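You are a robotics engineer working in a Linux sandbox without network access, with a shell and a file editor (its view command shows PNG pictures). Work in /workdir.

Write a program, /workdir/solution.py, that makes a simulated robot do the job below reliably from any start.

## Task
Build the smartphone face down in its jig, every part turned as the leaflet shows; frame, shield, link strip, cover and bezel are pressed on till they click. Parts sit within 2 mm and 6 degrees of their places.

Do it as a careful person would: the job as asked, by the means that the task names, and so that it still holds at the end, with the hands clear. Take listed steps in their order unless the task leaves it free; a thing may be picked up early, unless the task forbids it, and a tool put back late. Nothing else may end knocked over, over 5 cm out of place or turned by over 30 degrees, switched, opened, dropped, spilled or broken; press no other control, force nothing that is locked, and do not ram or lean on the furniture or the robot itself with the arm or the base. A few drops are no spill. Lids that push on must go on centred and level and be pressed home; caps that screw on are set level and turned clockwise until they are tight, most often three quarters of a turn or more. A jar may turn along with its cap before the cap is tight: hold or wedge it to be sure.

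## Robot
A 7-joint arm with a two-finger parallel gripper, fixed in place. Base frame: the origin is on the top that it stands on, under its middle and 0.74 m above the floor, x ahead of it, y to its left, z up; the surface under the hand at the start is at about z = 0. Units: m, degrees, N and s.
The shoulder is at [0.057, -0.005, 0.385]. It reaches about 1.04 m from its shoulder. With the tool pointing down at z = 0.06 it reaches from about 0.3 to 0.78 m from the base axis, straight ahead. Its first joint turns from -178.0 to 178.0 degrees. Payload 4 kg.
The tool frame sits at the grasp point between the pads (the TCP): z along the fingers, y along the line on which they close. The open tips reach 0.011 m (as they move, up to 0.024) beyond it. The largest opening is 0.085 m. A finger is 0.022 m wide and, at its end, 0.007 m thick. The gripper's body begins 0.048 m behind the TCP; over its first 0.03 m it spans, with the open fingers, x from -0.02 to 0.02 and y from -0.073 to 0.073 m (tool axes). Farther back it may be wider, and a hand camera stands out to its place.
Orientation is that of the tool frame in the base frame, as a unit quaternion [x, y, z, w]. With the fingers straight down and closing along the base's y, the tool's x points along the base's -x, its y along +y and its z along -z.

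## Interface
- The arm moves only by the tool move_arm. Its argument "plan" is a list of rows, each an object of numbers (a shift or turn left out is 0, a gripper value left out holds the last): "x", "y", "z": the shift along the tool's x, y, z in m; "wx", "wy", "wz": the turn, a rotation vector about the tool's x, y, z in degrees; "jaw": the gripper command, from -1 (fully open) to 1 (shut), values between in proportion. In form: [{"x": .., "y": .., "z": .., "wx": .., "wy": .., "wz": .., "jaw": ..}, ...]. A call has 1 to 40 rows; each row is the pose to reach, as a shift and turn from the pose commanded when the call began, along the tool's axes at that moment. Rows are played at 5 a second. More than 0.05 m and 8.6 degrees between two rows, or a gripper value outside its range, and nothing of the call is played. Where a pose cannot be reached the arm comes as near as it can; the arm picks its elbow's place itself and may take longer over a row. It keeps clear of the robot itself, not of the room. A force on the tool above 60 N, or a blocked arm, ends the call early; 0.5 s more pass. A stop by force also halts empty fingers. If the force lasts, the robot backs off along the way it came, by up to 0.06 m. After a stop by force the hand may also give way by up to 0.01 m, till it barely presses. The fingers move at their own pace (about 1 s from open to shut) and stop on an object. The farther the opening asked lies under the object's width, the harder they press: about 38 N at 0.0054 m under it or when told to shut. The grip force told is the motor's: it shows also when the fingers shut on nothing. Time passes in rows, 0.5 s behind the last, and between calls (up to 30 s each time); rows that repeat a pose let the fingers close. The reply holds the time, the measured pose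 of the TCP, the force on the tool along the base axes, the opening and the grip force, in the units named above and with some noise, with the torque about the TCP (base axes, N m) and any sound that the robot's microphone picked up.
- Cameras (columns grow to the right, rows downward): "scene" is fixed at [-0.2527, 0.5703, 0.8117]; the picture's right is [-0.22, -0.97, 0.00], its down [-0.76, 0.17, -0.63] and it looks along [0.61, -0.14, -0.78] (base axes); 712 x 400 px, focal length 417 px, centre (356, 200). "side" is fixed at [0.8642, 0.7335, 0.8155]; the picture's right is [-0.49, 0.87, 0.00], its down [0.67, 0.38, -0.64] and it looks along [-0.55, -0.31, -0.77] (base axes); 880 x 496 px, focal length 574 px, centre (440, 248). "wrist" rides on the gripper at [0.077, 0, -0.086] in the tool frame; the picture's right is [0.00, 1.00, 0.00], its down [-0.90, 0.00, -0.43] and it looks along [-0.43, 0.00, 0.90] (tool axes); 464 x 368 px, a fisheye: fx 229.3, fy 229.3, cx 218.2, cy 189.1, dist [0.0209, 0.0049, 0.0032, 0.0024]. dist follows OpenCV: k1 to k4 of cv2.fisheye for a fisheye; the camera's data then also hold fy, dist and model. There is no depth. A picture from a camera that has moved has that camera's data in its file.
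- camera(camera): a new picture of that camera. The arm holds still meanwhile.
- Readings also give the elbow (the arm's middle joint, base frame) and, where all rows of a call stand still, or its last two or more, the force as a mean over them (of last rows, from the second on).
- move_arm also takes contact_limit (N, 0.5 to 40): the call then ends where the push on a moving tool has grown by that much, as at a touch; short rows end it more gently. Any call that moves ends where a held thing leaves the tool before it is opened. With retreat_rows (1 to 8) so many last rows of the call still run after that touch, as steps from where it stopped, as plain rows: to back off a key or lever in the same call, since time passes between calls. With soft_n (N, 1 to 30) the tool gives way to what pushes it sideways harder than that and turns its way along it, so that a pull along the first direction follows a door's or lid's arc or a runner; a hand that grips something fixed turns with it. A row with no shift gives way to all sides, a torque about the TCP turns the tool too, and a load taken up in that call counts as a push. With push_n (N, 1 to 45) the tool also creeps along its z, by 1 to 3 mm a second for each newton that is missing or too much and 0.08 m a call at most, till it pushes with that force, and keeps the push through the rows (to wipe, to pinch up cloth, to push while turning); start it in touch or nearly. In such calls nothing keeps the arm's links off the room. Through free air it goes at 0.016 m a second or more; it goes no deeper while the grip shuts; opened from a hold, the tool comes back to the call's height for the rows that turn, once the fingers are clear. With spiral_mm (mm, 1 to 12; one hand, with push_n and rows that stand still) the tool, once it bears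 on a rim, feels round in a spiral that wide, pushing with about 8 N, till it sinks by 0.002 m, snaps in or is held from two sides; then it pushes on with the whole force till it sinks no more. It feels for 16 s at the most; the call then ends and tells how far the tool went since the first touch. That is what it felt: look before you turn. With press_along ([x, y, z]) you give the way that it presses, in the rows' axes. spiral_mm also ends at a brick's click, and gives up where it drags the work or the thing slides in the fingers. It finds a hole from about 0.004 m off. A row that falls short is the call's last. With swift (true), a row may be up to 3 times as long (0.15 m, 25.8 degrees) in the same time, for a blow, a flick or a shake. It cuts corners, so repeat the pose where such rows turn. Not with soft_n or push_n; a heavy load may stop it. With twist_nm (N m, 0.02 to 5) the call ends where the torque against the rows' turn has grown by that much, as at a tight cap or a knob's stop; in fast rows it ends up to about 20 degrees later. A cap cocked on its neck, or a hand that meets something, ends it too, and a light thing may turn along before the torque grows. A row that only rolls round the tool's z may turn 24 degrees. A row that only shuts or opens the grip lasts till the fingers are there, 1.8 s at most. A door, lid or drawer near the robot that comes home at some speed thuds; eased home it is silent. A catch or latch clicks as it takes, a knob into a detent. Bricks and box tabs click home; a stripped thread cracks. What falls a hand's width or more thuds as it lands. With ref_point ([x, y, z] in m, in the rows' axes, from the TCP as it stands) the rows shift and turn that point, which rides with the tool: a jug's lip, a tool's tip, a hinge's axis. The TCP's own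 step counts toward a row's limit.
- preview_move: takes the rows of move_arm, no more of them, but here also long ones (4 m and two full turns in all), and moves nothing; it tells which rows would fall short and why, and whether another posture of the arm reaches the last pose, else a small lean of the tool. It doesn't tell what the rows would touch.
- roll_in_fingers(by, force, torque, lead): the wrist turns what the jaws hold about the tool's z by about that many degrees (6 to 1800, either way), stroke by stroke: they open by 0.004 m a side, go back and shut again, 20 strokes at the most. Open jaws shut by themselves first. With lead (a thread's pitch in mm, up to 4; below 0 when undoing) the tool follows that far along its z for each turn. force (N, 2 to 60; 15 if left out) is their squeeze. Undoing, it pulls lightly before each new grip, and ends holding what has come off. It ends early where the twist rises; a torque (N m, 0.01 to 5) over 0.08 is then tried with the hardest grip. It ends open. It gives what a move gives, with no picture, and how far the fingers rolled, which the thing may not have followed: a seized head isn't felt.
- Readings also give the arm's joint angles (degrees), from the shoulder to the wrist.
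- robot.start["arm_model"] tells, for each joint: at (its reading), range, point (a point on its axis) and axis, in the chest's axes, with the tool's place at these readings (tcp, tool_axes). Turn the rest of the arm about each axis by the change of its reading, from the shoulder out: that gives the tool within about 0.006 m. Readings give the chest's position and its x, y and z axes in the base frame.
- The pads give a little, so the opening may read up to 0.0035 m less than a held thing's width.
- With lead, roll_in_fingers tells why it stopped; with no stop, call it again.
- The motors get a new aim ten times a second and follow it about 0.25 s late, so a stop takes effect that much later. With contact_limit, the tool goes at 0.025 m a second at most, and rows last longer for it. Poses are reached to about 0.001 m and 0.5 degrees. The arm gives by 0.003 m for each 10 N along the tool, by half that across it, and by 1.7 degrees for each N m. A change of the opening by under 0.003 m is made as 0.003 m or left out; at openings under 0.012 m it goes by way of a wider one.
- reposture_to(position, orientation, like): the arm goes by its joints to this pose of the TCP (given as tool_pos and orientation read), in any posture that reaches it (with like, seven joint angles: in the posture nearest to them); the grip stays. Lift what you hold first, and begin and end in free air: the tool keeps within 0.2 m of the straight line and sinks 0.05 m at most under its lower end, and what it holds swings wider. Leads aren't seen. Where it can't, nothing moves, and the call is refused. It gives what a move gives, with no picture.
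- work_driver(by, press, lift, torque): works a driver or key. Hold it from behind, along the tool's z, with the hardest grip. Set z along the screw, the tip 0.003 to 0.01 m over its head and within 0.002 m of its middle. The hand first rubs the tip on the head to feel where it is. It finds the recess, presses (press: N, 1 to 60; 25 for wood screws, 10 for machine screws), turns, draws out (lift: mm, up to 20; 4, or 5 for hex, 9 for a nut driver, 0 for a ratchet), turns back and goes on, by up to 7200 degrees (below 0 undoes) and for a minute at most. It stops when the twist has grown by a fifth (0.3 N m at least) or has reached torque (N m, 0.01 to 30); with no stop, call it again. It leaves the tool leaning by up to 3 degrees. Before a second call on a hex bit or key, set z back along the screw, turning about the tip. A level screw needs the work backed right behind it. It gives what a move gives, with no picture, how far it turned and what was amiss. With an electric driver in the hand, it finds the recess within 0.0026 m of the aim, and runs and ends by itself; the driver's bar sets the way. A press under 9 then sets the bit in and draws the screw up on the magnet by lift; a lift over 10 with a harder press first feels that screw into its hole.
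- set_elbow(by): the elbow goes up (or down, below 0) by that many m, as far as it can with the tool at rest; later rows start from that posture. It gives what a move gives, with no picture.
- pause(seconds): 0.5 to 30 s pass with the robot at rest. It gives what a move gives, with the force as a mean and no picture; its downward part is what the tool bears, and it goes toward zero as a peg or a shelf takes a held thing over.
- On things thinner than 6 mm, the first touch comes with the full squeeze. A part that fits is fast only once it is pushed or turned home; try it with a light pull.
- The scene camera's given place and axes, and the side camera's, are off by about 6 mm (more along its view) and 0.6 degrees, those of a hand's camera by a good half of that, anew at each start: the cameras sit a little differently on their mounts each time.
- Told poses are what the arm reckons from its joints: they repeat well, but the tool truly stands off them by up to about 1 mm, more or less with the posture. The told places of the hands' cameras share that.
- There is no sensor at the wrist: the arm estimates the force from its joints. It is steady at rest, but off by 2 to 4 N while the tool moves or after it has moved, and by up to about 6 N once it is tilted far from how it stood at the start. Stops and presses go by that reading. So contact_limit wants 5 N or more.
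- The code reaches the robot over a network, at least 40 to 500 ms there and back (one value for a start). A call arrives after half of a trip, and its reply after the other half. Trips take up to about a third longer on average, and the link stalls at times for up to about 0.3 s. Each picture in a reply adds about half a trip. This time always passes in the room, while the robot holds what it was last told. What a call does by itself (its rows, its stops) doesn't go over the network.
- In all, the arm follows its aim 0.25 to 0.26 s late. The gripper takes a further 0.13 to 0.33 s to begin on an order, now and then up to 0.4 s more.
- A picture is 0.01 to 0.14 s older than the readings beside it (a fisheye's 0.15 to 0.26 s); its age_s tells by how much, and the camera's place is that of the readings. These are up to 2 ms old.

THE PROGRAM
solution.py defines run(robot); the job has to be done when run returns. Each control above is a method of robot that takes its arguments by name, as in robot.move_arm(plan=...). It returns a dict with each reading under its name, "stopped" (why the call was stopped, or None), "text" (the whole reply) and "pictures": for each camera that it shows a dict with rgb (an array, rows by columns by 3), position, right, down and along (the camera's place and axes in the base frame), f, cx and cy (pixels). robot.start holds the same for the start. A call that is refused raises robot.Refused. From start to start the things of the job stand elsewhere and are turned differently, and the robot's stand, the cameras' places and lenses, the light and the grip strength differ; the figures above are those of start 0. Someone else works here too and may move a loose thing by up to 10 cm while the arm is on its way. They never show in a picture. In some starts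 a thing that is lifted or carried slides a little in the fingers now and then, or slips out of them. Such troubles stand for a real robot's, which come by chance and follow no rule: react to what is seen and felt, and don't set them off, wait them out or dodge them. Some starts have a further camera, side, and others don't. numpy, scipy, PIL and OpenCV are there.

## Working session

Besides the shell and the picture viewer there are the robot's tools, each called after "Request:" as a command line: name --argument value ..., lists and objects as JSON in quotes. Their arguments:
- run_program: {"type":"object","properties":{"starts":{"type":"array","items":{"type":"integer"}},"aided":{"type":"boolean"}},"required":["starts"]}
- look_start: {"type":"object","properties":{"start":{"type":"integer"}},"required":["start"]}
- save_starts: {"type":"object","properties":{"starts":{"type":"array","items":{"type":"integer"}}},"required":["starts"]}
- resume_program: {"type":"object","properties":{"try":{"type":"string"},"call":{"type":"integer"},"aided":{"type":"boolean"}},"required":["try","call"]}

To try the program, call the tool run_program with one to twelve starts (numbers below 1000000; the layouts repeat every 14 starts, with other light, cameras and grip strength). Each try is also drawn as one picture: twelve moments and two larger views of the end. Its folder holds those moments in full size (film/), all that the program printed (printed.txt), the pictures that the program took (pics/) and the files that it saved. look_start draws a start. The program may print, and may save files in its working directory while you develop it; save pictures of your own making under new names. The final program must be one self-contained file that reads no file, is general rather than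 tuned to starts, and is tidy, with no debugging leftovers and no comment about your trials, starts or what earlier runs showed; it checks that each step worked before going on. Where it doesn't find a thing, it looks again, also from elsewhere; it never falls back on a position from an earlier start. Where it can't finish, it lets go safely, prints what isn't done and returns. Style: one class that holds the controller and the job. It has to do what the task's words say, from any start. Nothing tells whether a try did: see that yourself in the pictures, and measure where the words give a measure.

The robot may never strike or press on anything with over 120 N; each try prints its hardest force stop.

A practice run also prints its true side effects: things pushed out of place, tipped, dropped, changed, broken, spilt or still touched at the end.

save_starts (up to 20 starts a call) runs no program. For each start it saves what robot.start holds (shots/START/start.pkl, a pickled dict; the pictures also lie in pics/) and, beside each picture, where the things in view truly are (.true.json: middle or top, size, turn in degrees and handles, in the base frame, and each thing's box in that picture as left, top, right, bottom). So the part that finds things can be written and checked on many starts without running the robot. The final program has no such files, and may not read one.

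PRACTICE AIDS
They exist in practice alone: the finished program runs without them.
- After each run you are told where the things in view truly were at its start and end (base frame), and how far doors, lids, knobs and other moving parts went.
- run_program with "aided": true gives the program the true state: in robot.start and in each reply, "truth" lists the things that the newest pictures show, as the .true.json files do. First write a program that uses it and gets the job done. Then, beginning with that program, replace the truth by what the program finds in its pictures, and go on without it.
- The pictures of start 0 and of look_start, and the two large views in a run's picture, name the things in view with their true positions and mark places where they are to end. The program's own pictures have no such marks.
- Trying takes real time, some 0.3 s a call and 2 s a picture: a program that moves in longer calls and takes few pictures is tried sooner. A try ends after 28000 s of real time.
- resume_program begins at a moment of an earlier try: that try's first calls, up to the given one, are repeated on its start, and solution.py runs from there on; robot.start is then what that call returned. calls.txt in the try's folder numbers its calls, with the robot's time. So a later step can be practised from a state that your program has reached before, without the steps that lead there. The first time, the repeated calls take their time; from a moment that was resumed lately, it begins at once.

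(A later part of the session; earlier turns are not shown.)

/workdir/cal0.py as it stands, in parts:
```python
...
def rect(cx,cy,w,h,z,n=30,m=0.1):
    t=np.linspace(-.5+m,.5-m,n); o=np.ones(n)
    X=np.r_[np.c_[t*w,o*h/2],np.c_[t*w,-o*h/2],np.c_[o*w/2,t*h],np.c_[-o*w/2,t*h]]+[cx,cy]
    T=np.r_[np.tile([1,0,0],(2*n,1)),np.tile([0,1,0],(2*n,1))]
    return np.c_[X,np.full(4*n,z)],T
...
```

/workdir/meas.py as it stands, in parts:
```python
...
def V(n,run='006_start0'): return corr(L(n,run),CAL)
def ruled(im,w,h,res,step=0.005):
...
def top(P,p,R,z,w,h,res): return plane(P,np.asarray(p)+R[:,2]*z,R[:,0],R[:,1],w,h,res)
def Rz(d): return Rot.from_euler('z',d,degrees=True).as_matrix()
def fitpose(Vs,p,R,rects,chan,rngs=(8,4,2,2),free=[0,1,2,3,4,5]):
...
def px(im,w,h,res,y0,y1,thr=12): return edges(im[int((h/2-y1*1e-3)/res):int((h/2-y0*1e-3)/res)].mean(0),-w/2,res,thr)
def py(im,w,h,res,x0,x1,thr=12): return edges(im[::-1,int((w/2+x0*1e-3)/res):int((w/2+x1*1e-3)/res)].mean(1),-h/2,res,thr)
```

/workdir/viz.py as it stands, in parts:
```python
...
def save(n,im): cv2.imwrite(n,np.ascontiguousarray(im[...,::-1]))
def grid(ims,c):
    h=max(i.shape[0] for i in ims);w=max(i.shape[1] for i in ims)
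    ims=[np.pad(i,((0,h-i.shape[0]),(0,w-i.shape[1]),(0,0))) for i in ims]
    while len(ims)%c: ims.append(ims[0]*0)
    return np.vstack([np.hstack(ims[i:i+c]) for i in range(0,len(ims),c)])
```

View /workdir/tmp/a.png

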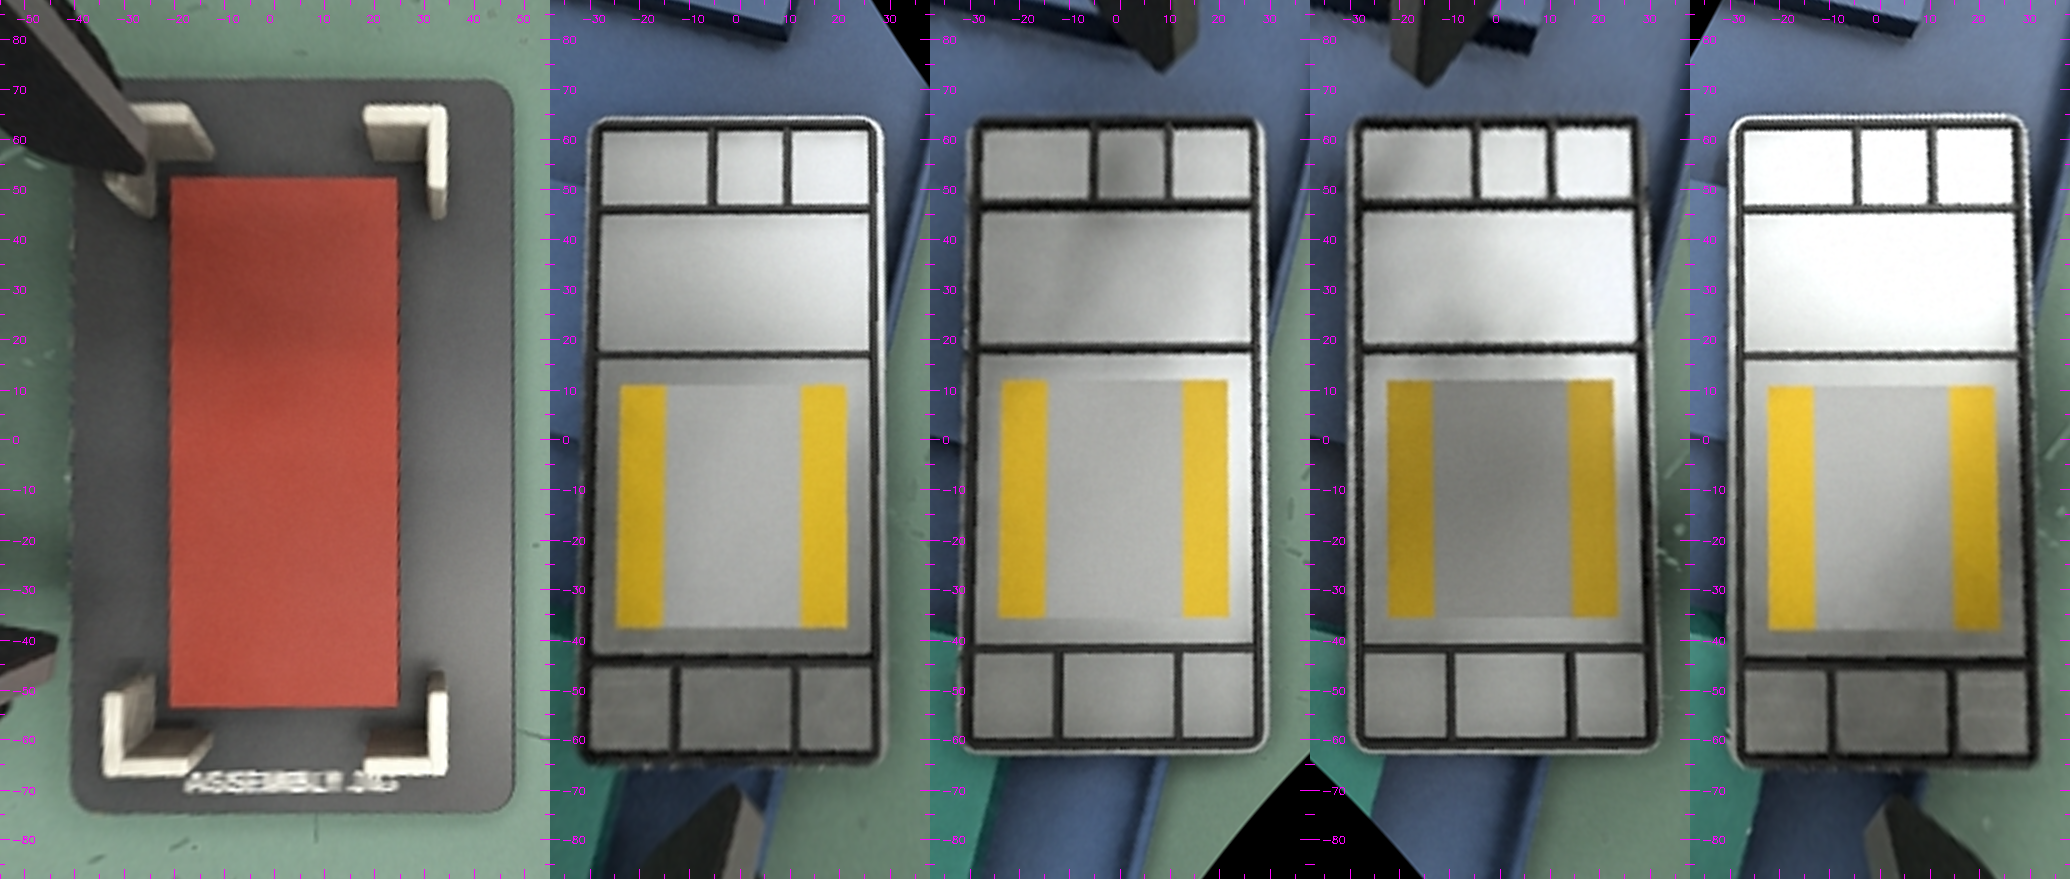

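```bash
cd /workdir; python3 - <<'EOF'
from meas import *
w,h,res=0.076,0.14,0.0002
Vs=[V(f'frame{k}') for k in range(4)]
ch=np.array([.5,.5,-1])
p,R=fitpose(Vs,[0.586,0.4175,0.0135],Rz(108),[rect(-.018,-.012,.009,.046,0,n=20,m=.2),rect(.018,-.012,.009,.046,0,n=20,m=.2)],ch,(8,4,2,2))
ims=[top(P,p,R,0.0,w,h,res) for P in Vs]
for im in ims: print('x',px(im,w,h,res,-25,0,20),'\n y',py(im,w,h,res,15,21,20))
for P in Vs: print(((P['position']-p)@R*1e3).round(1))
pickle.dump((p,R),open('tmp/fr.pkl','wb'))
out=[ruled(i,w,h,res) for i in ims[:2]]
Vs=[V(f'display{k}') for k in range(3)]
best=None
R0=Rz(-97)@Rot.from_euler('y',-10,degrees=True).as_matrix()
print(R0[:,2])
p,R=fitpose(Vs,[0.196,0.5118,0.0075],R0,[rect(0,0,.06,.126,0.0015)],np.array([1,0,-1.]),(8,4,2,2))
ims=[top(P,p,R,0.0015,w,h,res) for P in Vs]
out+=[ruled(i,w,h,res) for i in ims]
save('tmp/a.png',np.hstack(out))
EOF
```

```text
[588.04 418.69  14.4 ] [107.93   1.34  -1.84] 0.20375537702161983
x -29.10(-33) -26.90(+60) -22.30(+33) -13.50(+29) 12.90(-34) 21.90(-38) 26.30(-96) 28.10(+98) 29.30(-49) 
 y -60.30(-32) -58.70(-29) -57.70(+70) -42.50(-48) -41.10(-27) -40.10(+73) -35.10(+38) 11.10(+38) 16.10(-123) 17.70(+140) 44.90(-213) 45.70(+66) 46.90(+174) 61.90(-192) 62.90(+44) 64.10(+173) 64.90(-169)
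x -29.90(+38) -29.10(-50) -26.70(+86) -22.30(+29) -13.50(+31) 13.10(-35) 21.90(+68) 26.50(-199) 27.30(+44) 28.30(+189) 29.50(-154) 
 y -60.70(+93) -59.90(-139) -58.50(-30) -57.70(+139) -41.90(-134) -40.10(+148) -35.10(-42) 11.10(+62) 16.30(-156) 17.50(+42) 18.50(+121) 45.30(-116) 47.90(+92) 62.50(-106) 64.30(+32)
x -29.90(+86) -28.50(-114) -26.70(+111) -22.10(-36) -13.50(+24) 13.10(-24) 21.90(+31) 26.70(-92) 28.90(+80) 29.90(-51) 
 y -60.50(+85) -59.70(-130) -58.30(-25) -57.50(+111) -41.70(-109) -39.90(+104) -34.90(-33) 11.10(+74) 16.50(-158) 18.50(+125) 45.50(-135) 48.10(+100) 62.70(-123) 64.70(+38)
x -29.90(+73) -28.30(-102) -26.50(+103) -22.10(+37) -13.30(+35) 13.50(-28) 22.50(-30) 26.90(-65) 29.30(+35) 
 y -60.90(-29) -59.10(-20) -57.90(+54) -42.90(-50) -40.30(+66) 10.90(+49) 16.10(-140) 17.70(+150) 45.10(-189) 46.10(+46) 46.90(+145) 62.30(-204) 63.30(+64) 64.30(+142) 65.30(-153)
[ 22.7  17.9 110.1]
[ 14.6 -26.6 109. ]
[-26.9 -23.4 108.4]
[-25.5  22.6 109. ]
[0.02116239 0.17235383 0.98480775]
[202.62 503.42  11.25] [-96.96  -9.56   0.66] 0.08478081012941505
```

View /workdir/tmp/a.png

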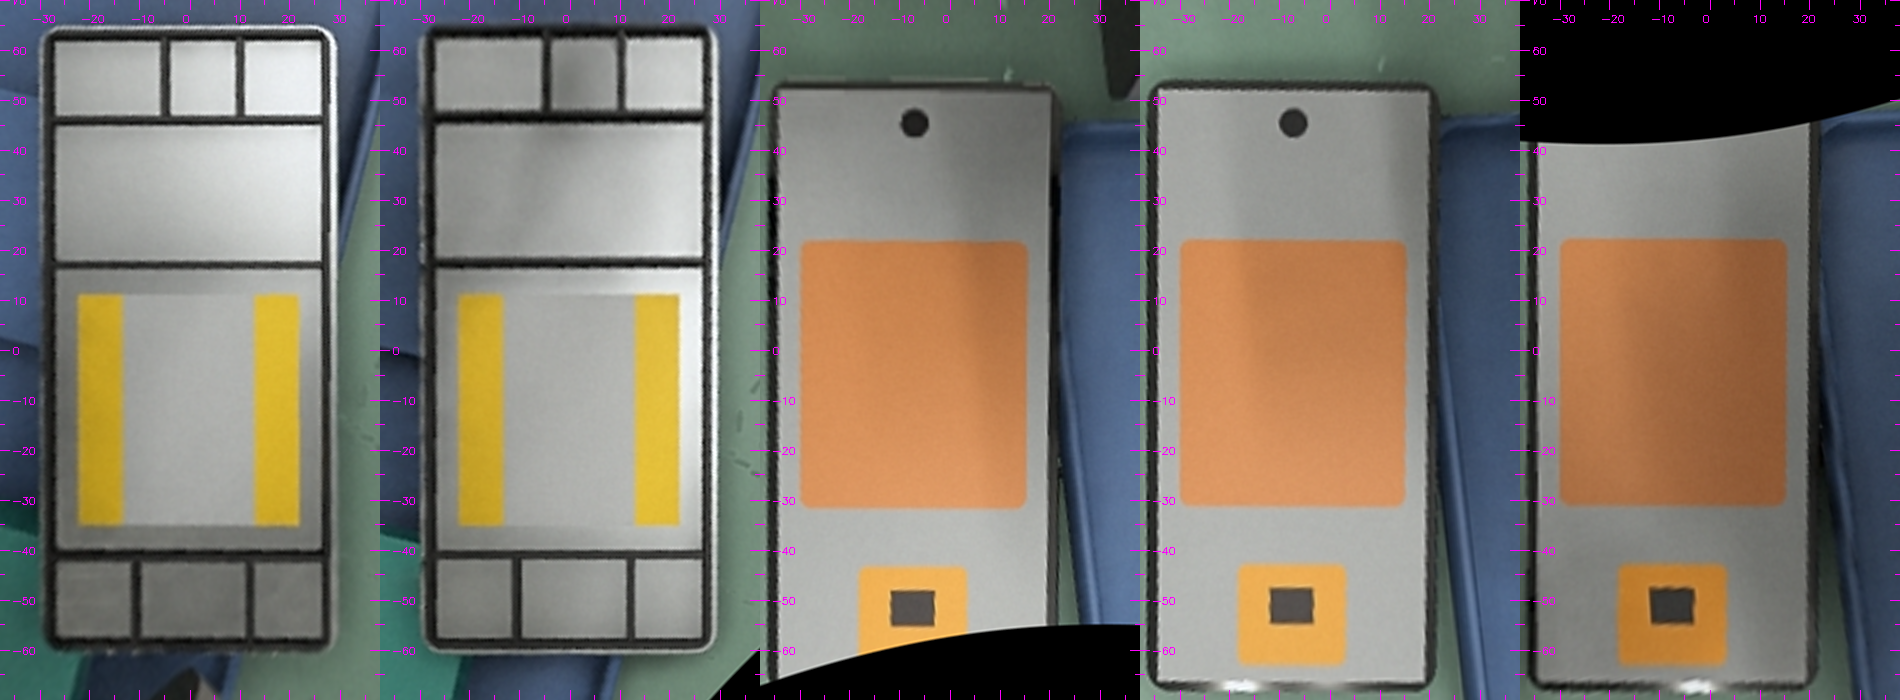

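```bash
cd /workdir; python3 - <<'EOF'
from meas import *
w,h,res=0.076,0.14,0.0001
Vs=[V(f'frame{k}') for k in range(4)]
p,R=pickle.load(open('tmp/fr.pkl','rb')); p=p+R@[-0.0001,0.00215,0]
for P in Vs:
    im=top(P,p,R,0.0,w,h,res)
    print(((P['position']-p)@R*1e3).round(1),'\n top',px(im,w,h,res,48,57,25),'\n bot',px(im,w,h,res,-57,-47,25))
res=0.0002
Vs=[V(f'display{k}') for k in range(3)]
R0=Rz(-97)@Rot.from_euler('y',-10,degrees=True).as_matrix()
p,R=fitpose(Vs,[0.196,0.5118,0.0075],R0,[rect(0,0.0025,.047,.055,0.0015),rect(0,-.0475,.022,.020,0.0015)],np.array([1,0,-1.]),(4,2,2))
ims=[top(P,p,R,0.0015,w,h,res) for P in Vs]
for im in ims: print('x',px(im,w,h,res,-10,10,15),'|',px(im,w,h,res,-48,-45,15),'\n y',py(im,w,h,res,-1,1,15))
out=[ruled(ims[1],w,h,res)]
Vs=[V(f'battery{k}') for k in range(3)]
p,R=fitpose(Vs,[0.395,0.5058,0.0025],Rz(-87),[rect(0,0,.052,.055,0.0025)],np.array([1,0,-1.])*.5+.33,(4,2,2),free=[0,1,5])
ims=[top(P,p,R,0.0025,w,0.07,res) for P in Vs]
for im in ims: print('x',px(im,w,.07,res,20,25,15),'\n y',py(im,w,.07,res,23,25,15))
out.append(np.vstack([ruled(i,w,.07,res) for i in ims[:2]]))
Vs=[V(f'cover{k}') for k in range(4)]
p,R=fitpose(Vs,[0.668,0.3548,0.0095],Rz(-176),[rect(0,0,.060,.126,0.0055)],np.array([0,1,-1.]),(4,2,2),free=[0,1,5])
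ims=[top(P,p,R,0.0055,w,h,res) for P in Vs]
for im in ims: print('x',px(im,w,h,res,51,53,15),'\n y',py(im,w,h,res,10,14,15))
out+=[ruled(i,w,h,res) for i in ims[:3]]
save('tmp/a.png',np.hstack(out))
EOF
```

```text
[ 22.8  15.7 110.1] 
 top -30.05(+69) -29.25(-88) -26.85(+106) -5.85(-125) -4.65(-27) -3.85(+152) 9.25(-165) 11.05(+174) 26.35(-213) 27.05(+45) 27.45(-39) 28.15(+223) 29.35(-166) 
 bot -28.85(-33) -26.65(+58) -11.65(-51) -9.65(+62) 11.25(-57) 12.95(+56) 26.55(-77) 28.15(+70) 29.75(-26)
[ 14.7 -28.8 109. ] 
 top -30.15(+43) -28.95(-66) -26.85(+87) -5.45(-91) -3.65(+67) 9.55(-94) 11.15(+104) 26.65(-162) 28.45(+147) 29.75(-126) 
 bot -29.85(+43) -28.85(-75) -26.55(+87) -11.55(-72) -9.55(+110) 11.35(-117) 13.05(+112) 26.55(-138) 27.25(+33) 28.45(+139) 29.55(-93)
[-26.8 -25.5 108.4] 
 top -29.85(+68) -28.45(-103) -26.75(+101) -5.05(-113) -3.25(+118) 9.95(-141) 11.95(+109) 27.05(-142) 28.45(+51) 30.25(-27) 
 bot -29.75(+57) -28.35(-114) -26.65(+114) -11.15(-100) -9.35(+106) 11.55(-117) 12.45(+30) 13.65(+94) 26.55(-93) 29.05(+69) 29.85(-33)
[-25.4  20.4 109. ] 
 top -29.55(+178) -28.25(-197) -27.15(-25) -26.45(+213) -4.75(-196) -4.05(+49) -3.05(+165) 10.25(-194) 11.15(+65) 12.15(+148) 27.25(-196) 29.45(+95) 30.55(-134) 
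 bot -29.55(+47) -28.15(-90) -26.45(+79) -10.95(-60) -9.15(+53) 11.85(-55) 13.85(+57) 26.95(-65) 29.25(+45)
[196.52 511.4    6.72] [-97.    -9.93  -0.1 ] 0.30337072819023864
x -30.10(-67) -28.10(+109) -23.30(-29) 23.50(+32) 27.90(-135) 30.50(+23) | -29.90(-92) -27.70(+144) -11.10(-34) -5.30(+18) -4.50(-109) 4.50(+133) 11.10(+37) 26.70(+17) 27.50(-129) 29.30(-28) 29.90(+58) 33.90(-59) 34.90(+16) 36.70(+40) 
 y -52.70(+223) -49.10(-93) -41.90(+101) -37.10(+30) -24.90(-30) 30.30(+23) 30.70(+20) 52.10(-90) 57.70(+65) 61.90(-63) 63.50(+43)
x -29.90(-101) -29.10(+16) -27.70(+148) -23.10(-31) 23.50(+27) 27.90(-101) 30.70(+21) | -30.50(+17) -29.70(-91) -28.90(+18) -27.30(+160) -26.70(-25) -10.90(-31) -5.30(+19) -4.30(-97) 3.70(-19) 4.50(+105) 11.30(+31) 27.50(-137) 29.90(+35) 33.10(-42) 34.10(+17) 36.30(+34) 
 y -62.90(-29) -60.90(+68) -57.30(-26) -49.10(-76) -41.70(+85) -36.90(+28) -25.10(-26) 30.10(+27) 51.30(-104) 57.30(+73) 61.10(-80) 63.10(+38)
x -30.50(-55) -28.30(+105) -23.70(-28) 23.10(+22) 27.70(-82) | -29.90(-39) -28.10(+73) -11.70(-24) -11.10(-22) -5.50(+23) -4.70(-99) 3.30(-16) 4.10(+69) 10.90(+26) 27.50(-40) 28.90(-15) 29.90(+19) 34.70(-19) 36.90(+21) 
 y -62.70(+20) -57.50(-20) -49.10(-56) -42.10(+60) -37.10(+25) -25.30(-20) 29.90(+27) 49.50(+30) 50.10(-215)
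[395.23 505.82   2.5 ] [-87.02   0.     0.  ] 0.301659333860981
x -26.30(-65) -25.70(+117) 25.90(-61) 26.50(+32) 
 y -27.30(-58) 18.30(+67) 18.70(+68) 19.70(-15) 27.50(-85) 28.10(+45)
x -26.30(-43) -25.50(+123) -24.90(-26) 24.90(+19) 25.70(-69) 26.50(+29) 
 y -27.30(-54) 18.70(+113) 26.50(+22) 27.30(-74) 28.30(+18)
x -26.50(-38) -25.70(+94) 25.70(-74) 26.50(+22) 
 y -27.50(-28) 18.70(+120) 27.50(-97)
[658.77 355.41   9.5 ] [-177.58    0.      0.  ] nan
x -12.90(-31) 14.30(+52) 19.90(-26) 
 y -54.70(-96) -53.70(-16) -52.70(+83) -51.30(-47) 47.70(-50) 59.10(+47) 63.10(-22)
x -35.70(+30) -13.70(-42) 13.30(+45) 18.30(-23) 
 y -54.90(-91) -52.70(+116) -51.10(-88) -49.90(+34) 47.50(-30) 59.30(+30)
x -13.90(-43) -12.70(+26) 13.50(+27) 
 y -63.50(+53) -63.10(+53) -57.70(-92) -54.70(+76) -52.30(-53) 48.30(-36) 59.50(+33)
x -12.90(-56) 14.10(+54) 19.70(-39) 
 y -57.50(-48) -54.70(+44) -51.90(-22) -50.30(+19) 48.50(-61) 57.10(-17) 58.90(-26) 59.50(+93) 64.30(-48)
numpy/_core/fromnumeric.py:3860: RuntimeWarning: Mean of empty slice.
  return _methods._mean(a, axis=axis, dtype=dtype,
numpy/_core/_methods.py:144: RuntimeWarning: invalid value encountered in scalar divide
  ret = ret.dtype.type(ret / rcount)
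```

View /workdir/tmp/a.png

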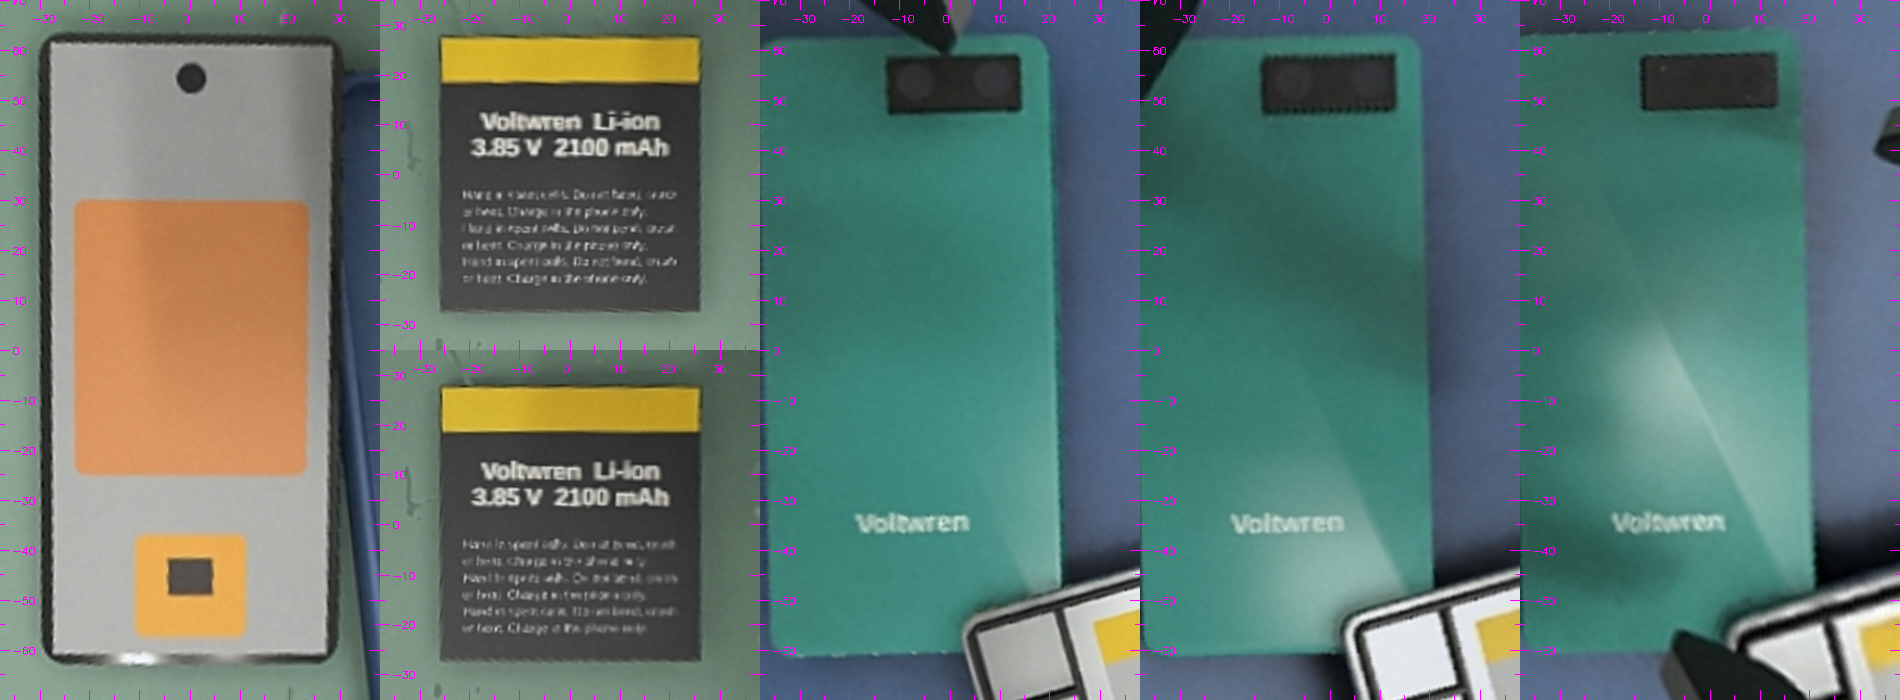

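```bash
cd /workdir; python3 - <<'EOF'
from meas import *
w,h,res=0.076,0.14,0.0002
Vs=[V(f'cover{k}') for k in range(4)]
p,R=fitpose(Vs,[0.668,0.3548,0.0095],Rz(-176),[rect(0,0,.060,.126,0.0055)],np.array([0,1,-1.])*3,(4,2,2),free=[0,1,2,5])
for P in Vs:
    im=top(P,p,R,0.0055,w,h,res)
    print(((P['position']-p)@R*1e3).round(1),'x',px(im,w,h,res,48.5,50,15),'|',px(im,w,h,res,-10,10,10),'\n y',py(im,w,h,res,9,12,10))
res=0.0001
def show(n,c,z,w,h,xs,ys,thr=20):
    print('==',n,c)
    for j in range(3):
        P=V(f'{n}{j}'); p=np.array([c[0]-0.0004,c[1]+0.0007,0]); R=Rz(180)
        im=top(P,p,R,z,w,h,res)
        print(((P['position']-p)@R*1e3).round(0)[:2],'x',' | '.join(px(im,w,h,res,*a,thr) for a in xs),' y',' | '.join(py(im,w,h,res,*a,thr) for a in ys))
show('ear',[.208,.437],.017,.03,.03,[(-1,1)],[(-3,3)],40)
show('ear',[.158,.437],.018,.03,.03,[(-.5,.5)],[(-.5,.5)],40)
show('silver',[.11,.437],.018,.03,.03,[(-.5,.5)],[(-.5,.5)],40)
show('silver',[.11,.375],.017,.03,.03,[(-2,2)],[(-2,2)],30)
show('motor',[.06,.437],.017,.03,.03,[(-.5,.5)],[(-.5,.5)],40)
show('shield',[.032,.313],.014,.03,.03,[(-3,3)],[(-3,3)],40)
show('strip',[-.008,.403],.013,.03,.09,[(-20,20),(32,35)],[(-3,3)],40)
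EOF
```

```text
[667.62 354.32   7.21] [-176.2    0.     0. ] 0.3798793628612883
[ 41.4 -31.6 116.8] x -29.90(+22) -3.50(-33) 24.10(+51) 29.70(-34) | -29.90(+24) 29.50(-39) 
 y -57.70(+19) -56.10(-19) -37.90(+36) -35.90(+22) -35.10(-50) 47.30(-45) 48.50(+12) 59.10(+36) 60.50(-12)
[-32.5 -40.9 115.9] x -3.30(-42) 24.50(+41) 29.50(-16) | -30.10(+39) 29.50(-13) 
 y -62.90(+37) -61.50(+22) -58.10(-14) -55.70(+15) -37.90(+26) -35.70(+10) -34.90(-39) 47.50(-31) 48.70(+13) 59.30(+34)
[-45.4  25.6 116.1] x -29.90(+58) -2.90(-47) -1.90(+27) 24.90(+21) | -31.50(+17) -29.70(+43) 29.70(-11) 
 y -62.30(+18) -38.90(+36) -37.30(+14) -36.10(-50) 46.70(-43) 58.30(+45) 63.10(-15)
[ 25.3  46.4 117.3] x -29.90(+33) -3.50(-51) 24.10(+53) 29.90(-39) | -29.90(+22) 29.90(-47) 
 y -59.30(-10) -39.30(+17) -36.30(-41) 46.50(-65) 47.30(+14) 56.90(-16) 57.70(+66) 62.70(-56) 63.70(+12) 64.50(+13)
== ear [0.208, 0.437]
[35. 19.] x -10.45(+121) -7.65(-145) 7.05(+143) 10.15(-149)  y -7.45(+123) -2.55(-181) 2.25(+191) 7.15(-126)
[19. 11.] x -10.55(+175) -7.45(-160) 7.15(+173) 10.25(-138)  y -7.15(+145) -2.25(-173) 2.55(+239) 7.55(-203)
[11. 27.] x -10.25(+200) -7.25(-212) 7.25(+204) 10.45(-141)  y -7.35(+135) -2.55(-189) 2.35(+169) 7.25(-150) 8.25(-71)
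== ear [0.158, 0.437]
[-15.  19.] x -6.65(+214) -4.55(-154) 3.75(+143) 5.45(-121)  y -6.85(+104) -4.25(-183) -1.85(+62) 4.15(+152) 7.35(-222)
[-31.  11.] x -6.85(+254) -4.85(-155) 1.35(+42) 3.65(+159) 5.15(-131)  y -6.75(+133) -3.85(-222) 1.85(+58) 4.35(+173) 7.45(-146)
[-39.  27.] x -6.95(+203) -4.65(-223) -3.95(+68) -1.65(+227) 2.05(-166) 3.95(+194) 5.25(-138)  y -6.55(+205) -4.15(-156) -1.95(+180) 1.55(-177) 4.45(+130) 7.35(-147) 8.15(+42)
== silver [0.11, 0.437]
[12. 13.] x -6.95(+148) -5.65(-183) 5.65(+180) 7.35(-203)  y -6.85(+113) -5.75(-227) 5.65(+177) 7.05(-213)
[-4.  6.] x -7.05(+172) -5.45(-180) -2.05(-52) 5.35(+183) 7.35(-169)  y -7.25(+222) -5.65(-155) -2.55(-69) 2.05(+56) 5.45(+238) 7.05(-197)
[-12.  22.] x -7.15(+231) -5.45(-189) -2.15(+117) 2.35(-167) 5.35(+142) 6.85(-217)  y -6.55(+136) -5.45(-182) -2.35(+154) 2.05(-91) 5.65(+167) 7.55(-131)
== silver [0.11, 0.375]
[ 12. -49.] x -5.35(+144) -3.85(-98) 3.55(+83) 5.25(-110) 7.65(+33)  y -8.05(+35) -6.05(+159) -4.45(-95) 3.75(+73) 5.15(-103) 7.15(+48)
[ -4. -56.] x -5.05(+75) -3.85(-63) 3.75(+49) 5.45(-79) 7.45(+35)  y -8.05(+34) -5.95(+130) -5.05(-55) -4.65(-55) 3.85(+44) 5.45(-80)
[-12. -40.] x -5.45(+114) -3.95(-91) 3.65(+119) 5.15(-126)  y -7.75(+31) -5.75(+153) -4.25(-104) 4.05(+83) 5.45(-99)
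== motor [0.06, 0.437]
[23. 24.] x -6.25(+130) -4.35(-102) 4.55(+105) 6.75(-110)  y -7.45(+104) -4.45(-115) 4.35(+113) 7.55(-204)
[ 6. 16.] x -6.35(+162) -4.35(-137) 4.35(+146) 6.25(-206)  y -7.95(+145) -4.65(-128) 4.05(+140) 7.15(-268)
[-2. 32.] x -6.35(+142) -4.35(-157) 4.35(+107) 6.55(-162)  y -7.75(+101) -4.35(-126) 4.45(+141) 7.55(-193)
== shield [0.032, 0.313]
[  3. -20.] x -9.15(+40) 9.35(-58)  y -10.05(+149)
[-12. -28.] x -9.35(+42)  y -10.55(-82) -9.95(+185)
[-21. -12.] x -9.85(-54) -9.25(+143)  y -9.55(+101)
== strip [-0.008, 0.403]
[12. -3.] x -4.55(+100) -3.05(-51) -2.45(+48) -1.05(-41) -0.35(+46) 0.95(-45) 1.55(+41) 5.25(-114) | -5.75(+109) 6.05(-123)  y -37.45(+145) -31.65(-99) 30.85(+91) 36.65(-109)
[ -4. -10.] x -4.95(+85) -3.35(-53) -1.25(-54) -0.75(+46) 5.05(-86) | -5.85(+76) 6.05(-45)  y -37.55(+187) -31.85(-226) -31.25(+156) 30.25(-59) 30.95(+93) 36.75(-52)
[-12.   5.] x -4.65(+89) -0.95(-42) 2.95(-44) 5.25(-83) | -5.65(+114) 6.35(-131)  y -37.55(+124) -31.75(-109) -30.95(+45) 30.85(+121) 36.65(-110)
```

```bash
cd /workdir; python3 - <<'EOF'
from meas import *
R=Rz(180); res=0.0001
def t(n,c,z,w,h): return ruled(top(V(n),np.array([c[0]-0.0004,c[1]+0.0007,0]),R,z,w,h,res),w,h,res,0.001*2.5)
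a=[t(f'board{j}',[.105,.313],z,.06,.034) for j,z in ((0,.0145),(2,.0145),(2,.017))]
b=[t(f'motor{j}',[.056,.375],.0145,.03,.026) for j in (0,2)]+[t(f'ear{j}',[.18,.389],.015,.04,.026) for j in (0,2)]
c=[cv2.resize(V(n)['rgb'][y:y+60,x:x+100],None,fx=6,fy=6,interpolation=cv2.INTER_CUBIC) for n,x,y in (('shield0',290,90),('strip1',180,200),('motor2',270,220))]
W=1800
pad=lambda i:np.pad(i,((0,0),(0,W-i.shape[1]),(0,0)))
d=np.hstack([V(n)['rgb'] for n in ('shield0','strip1','motor2')])
save('tmp/a.png',np.vstack([pad(np.hstack(a)),pad(np.hstack(b)),cv2.resize(d,(W,476),interpolation=cv2.INTER_CUBIC)]))
EOF
```

```text
(no output)
```

View /workdir/tmp/a.png

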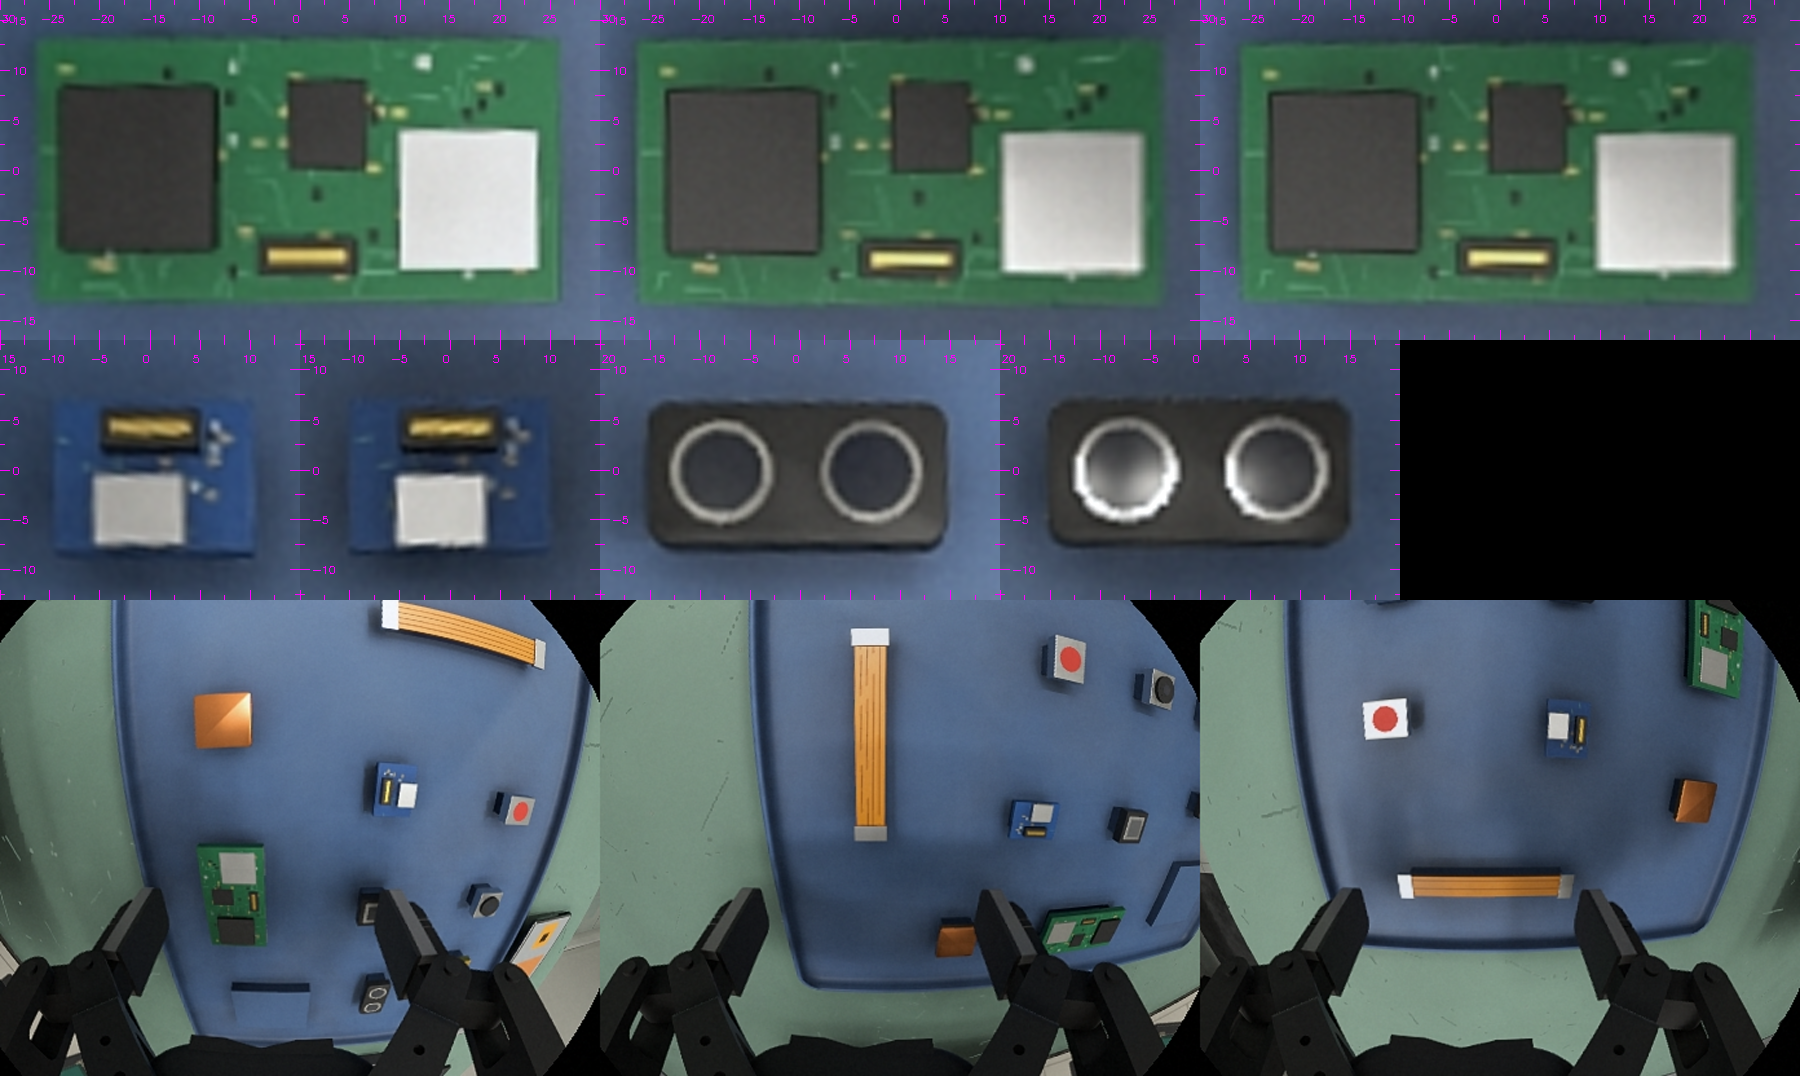

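```bash
cd /workdir
python3 - <<'EOF'
from meas import *
import json
ims=[]
for s in range(0,34):
    P=pickle.load(open(f'shots/{s}/start.pkl','rb'))['pictures']['wrist']
    if s in (1,6,7,8,12,14,15,20,22,26,28,29): ims.append(P['rgb'])
save('tmp/a.png',grid(ims,4))
# trays
w,h,res=0.32,0.23,0.0004
a=top(V('jig0'),[0,0,0],np.eye(3),0,.1,.1,.01)
out=[]
for n in ('cover0','cover2','frame1'):
    out.append(ruled(top(V(n),[0.5756,0.3485,0],Rz(-176),0.011,w,h,res),w,h,res,0.01))
for n in ('board0','motor2','ear1'):
    out.append(ruled(top(V(n),[0.0996,0.3757,0],Rz(180),0.011,w,h,res),w,h,res,0.01))
save('tmp/b.png',grid([out[i] for i in (1,2,3,4)],2))
EOF
```

```text
(no output)
```

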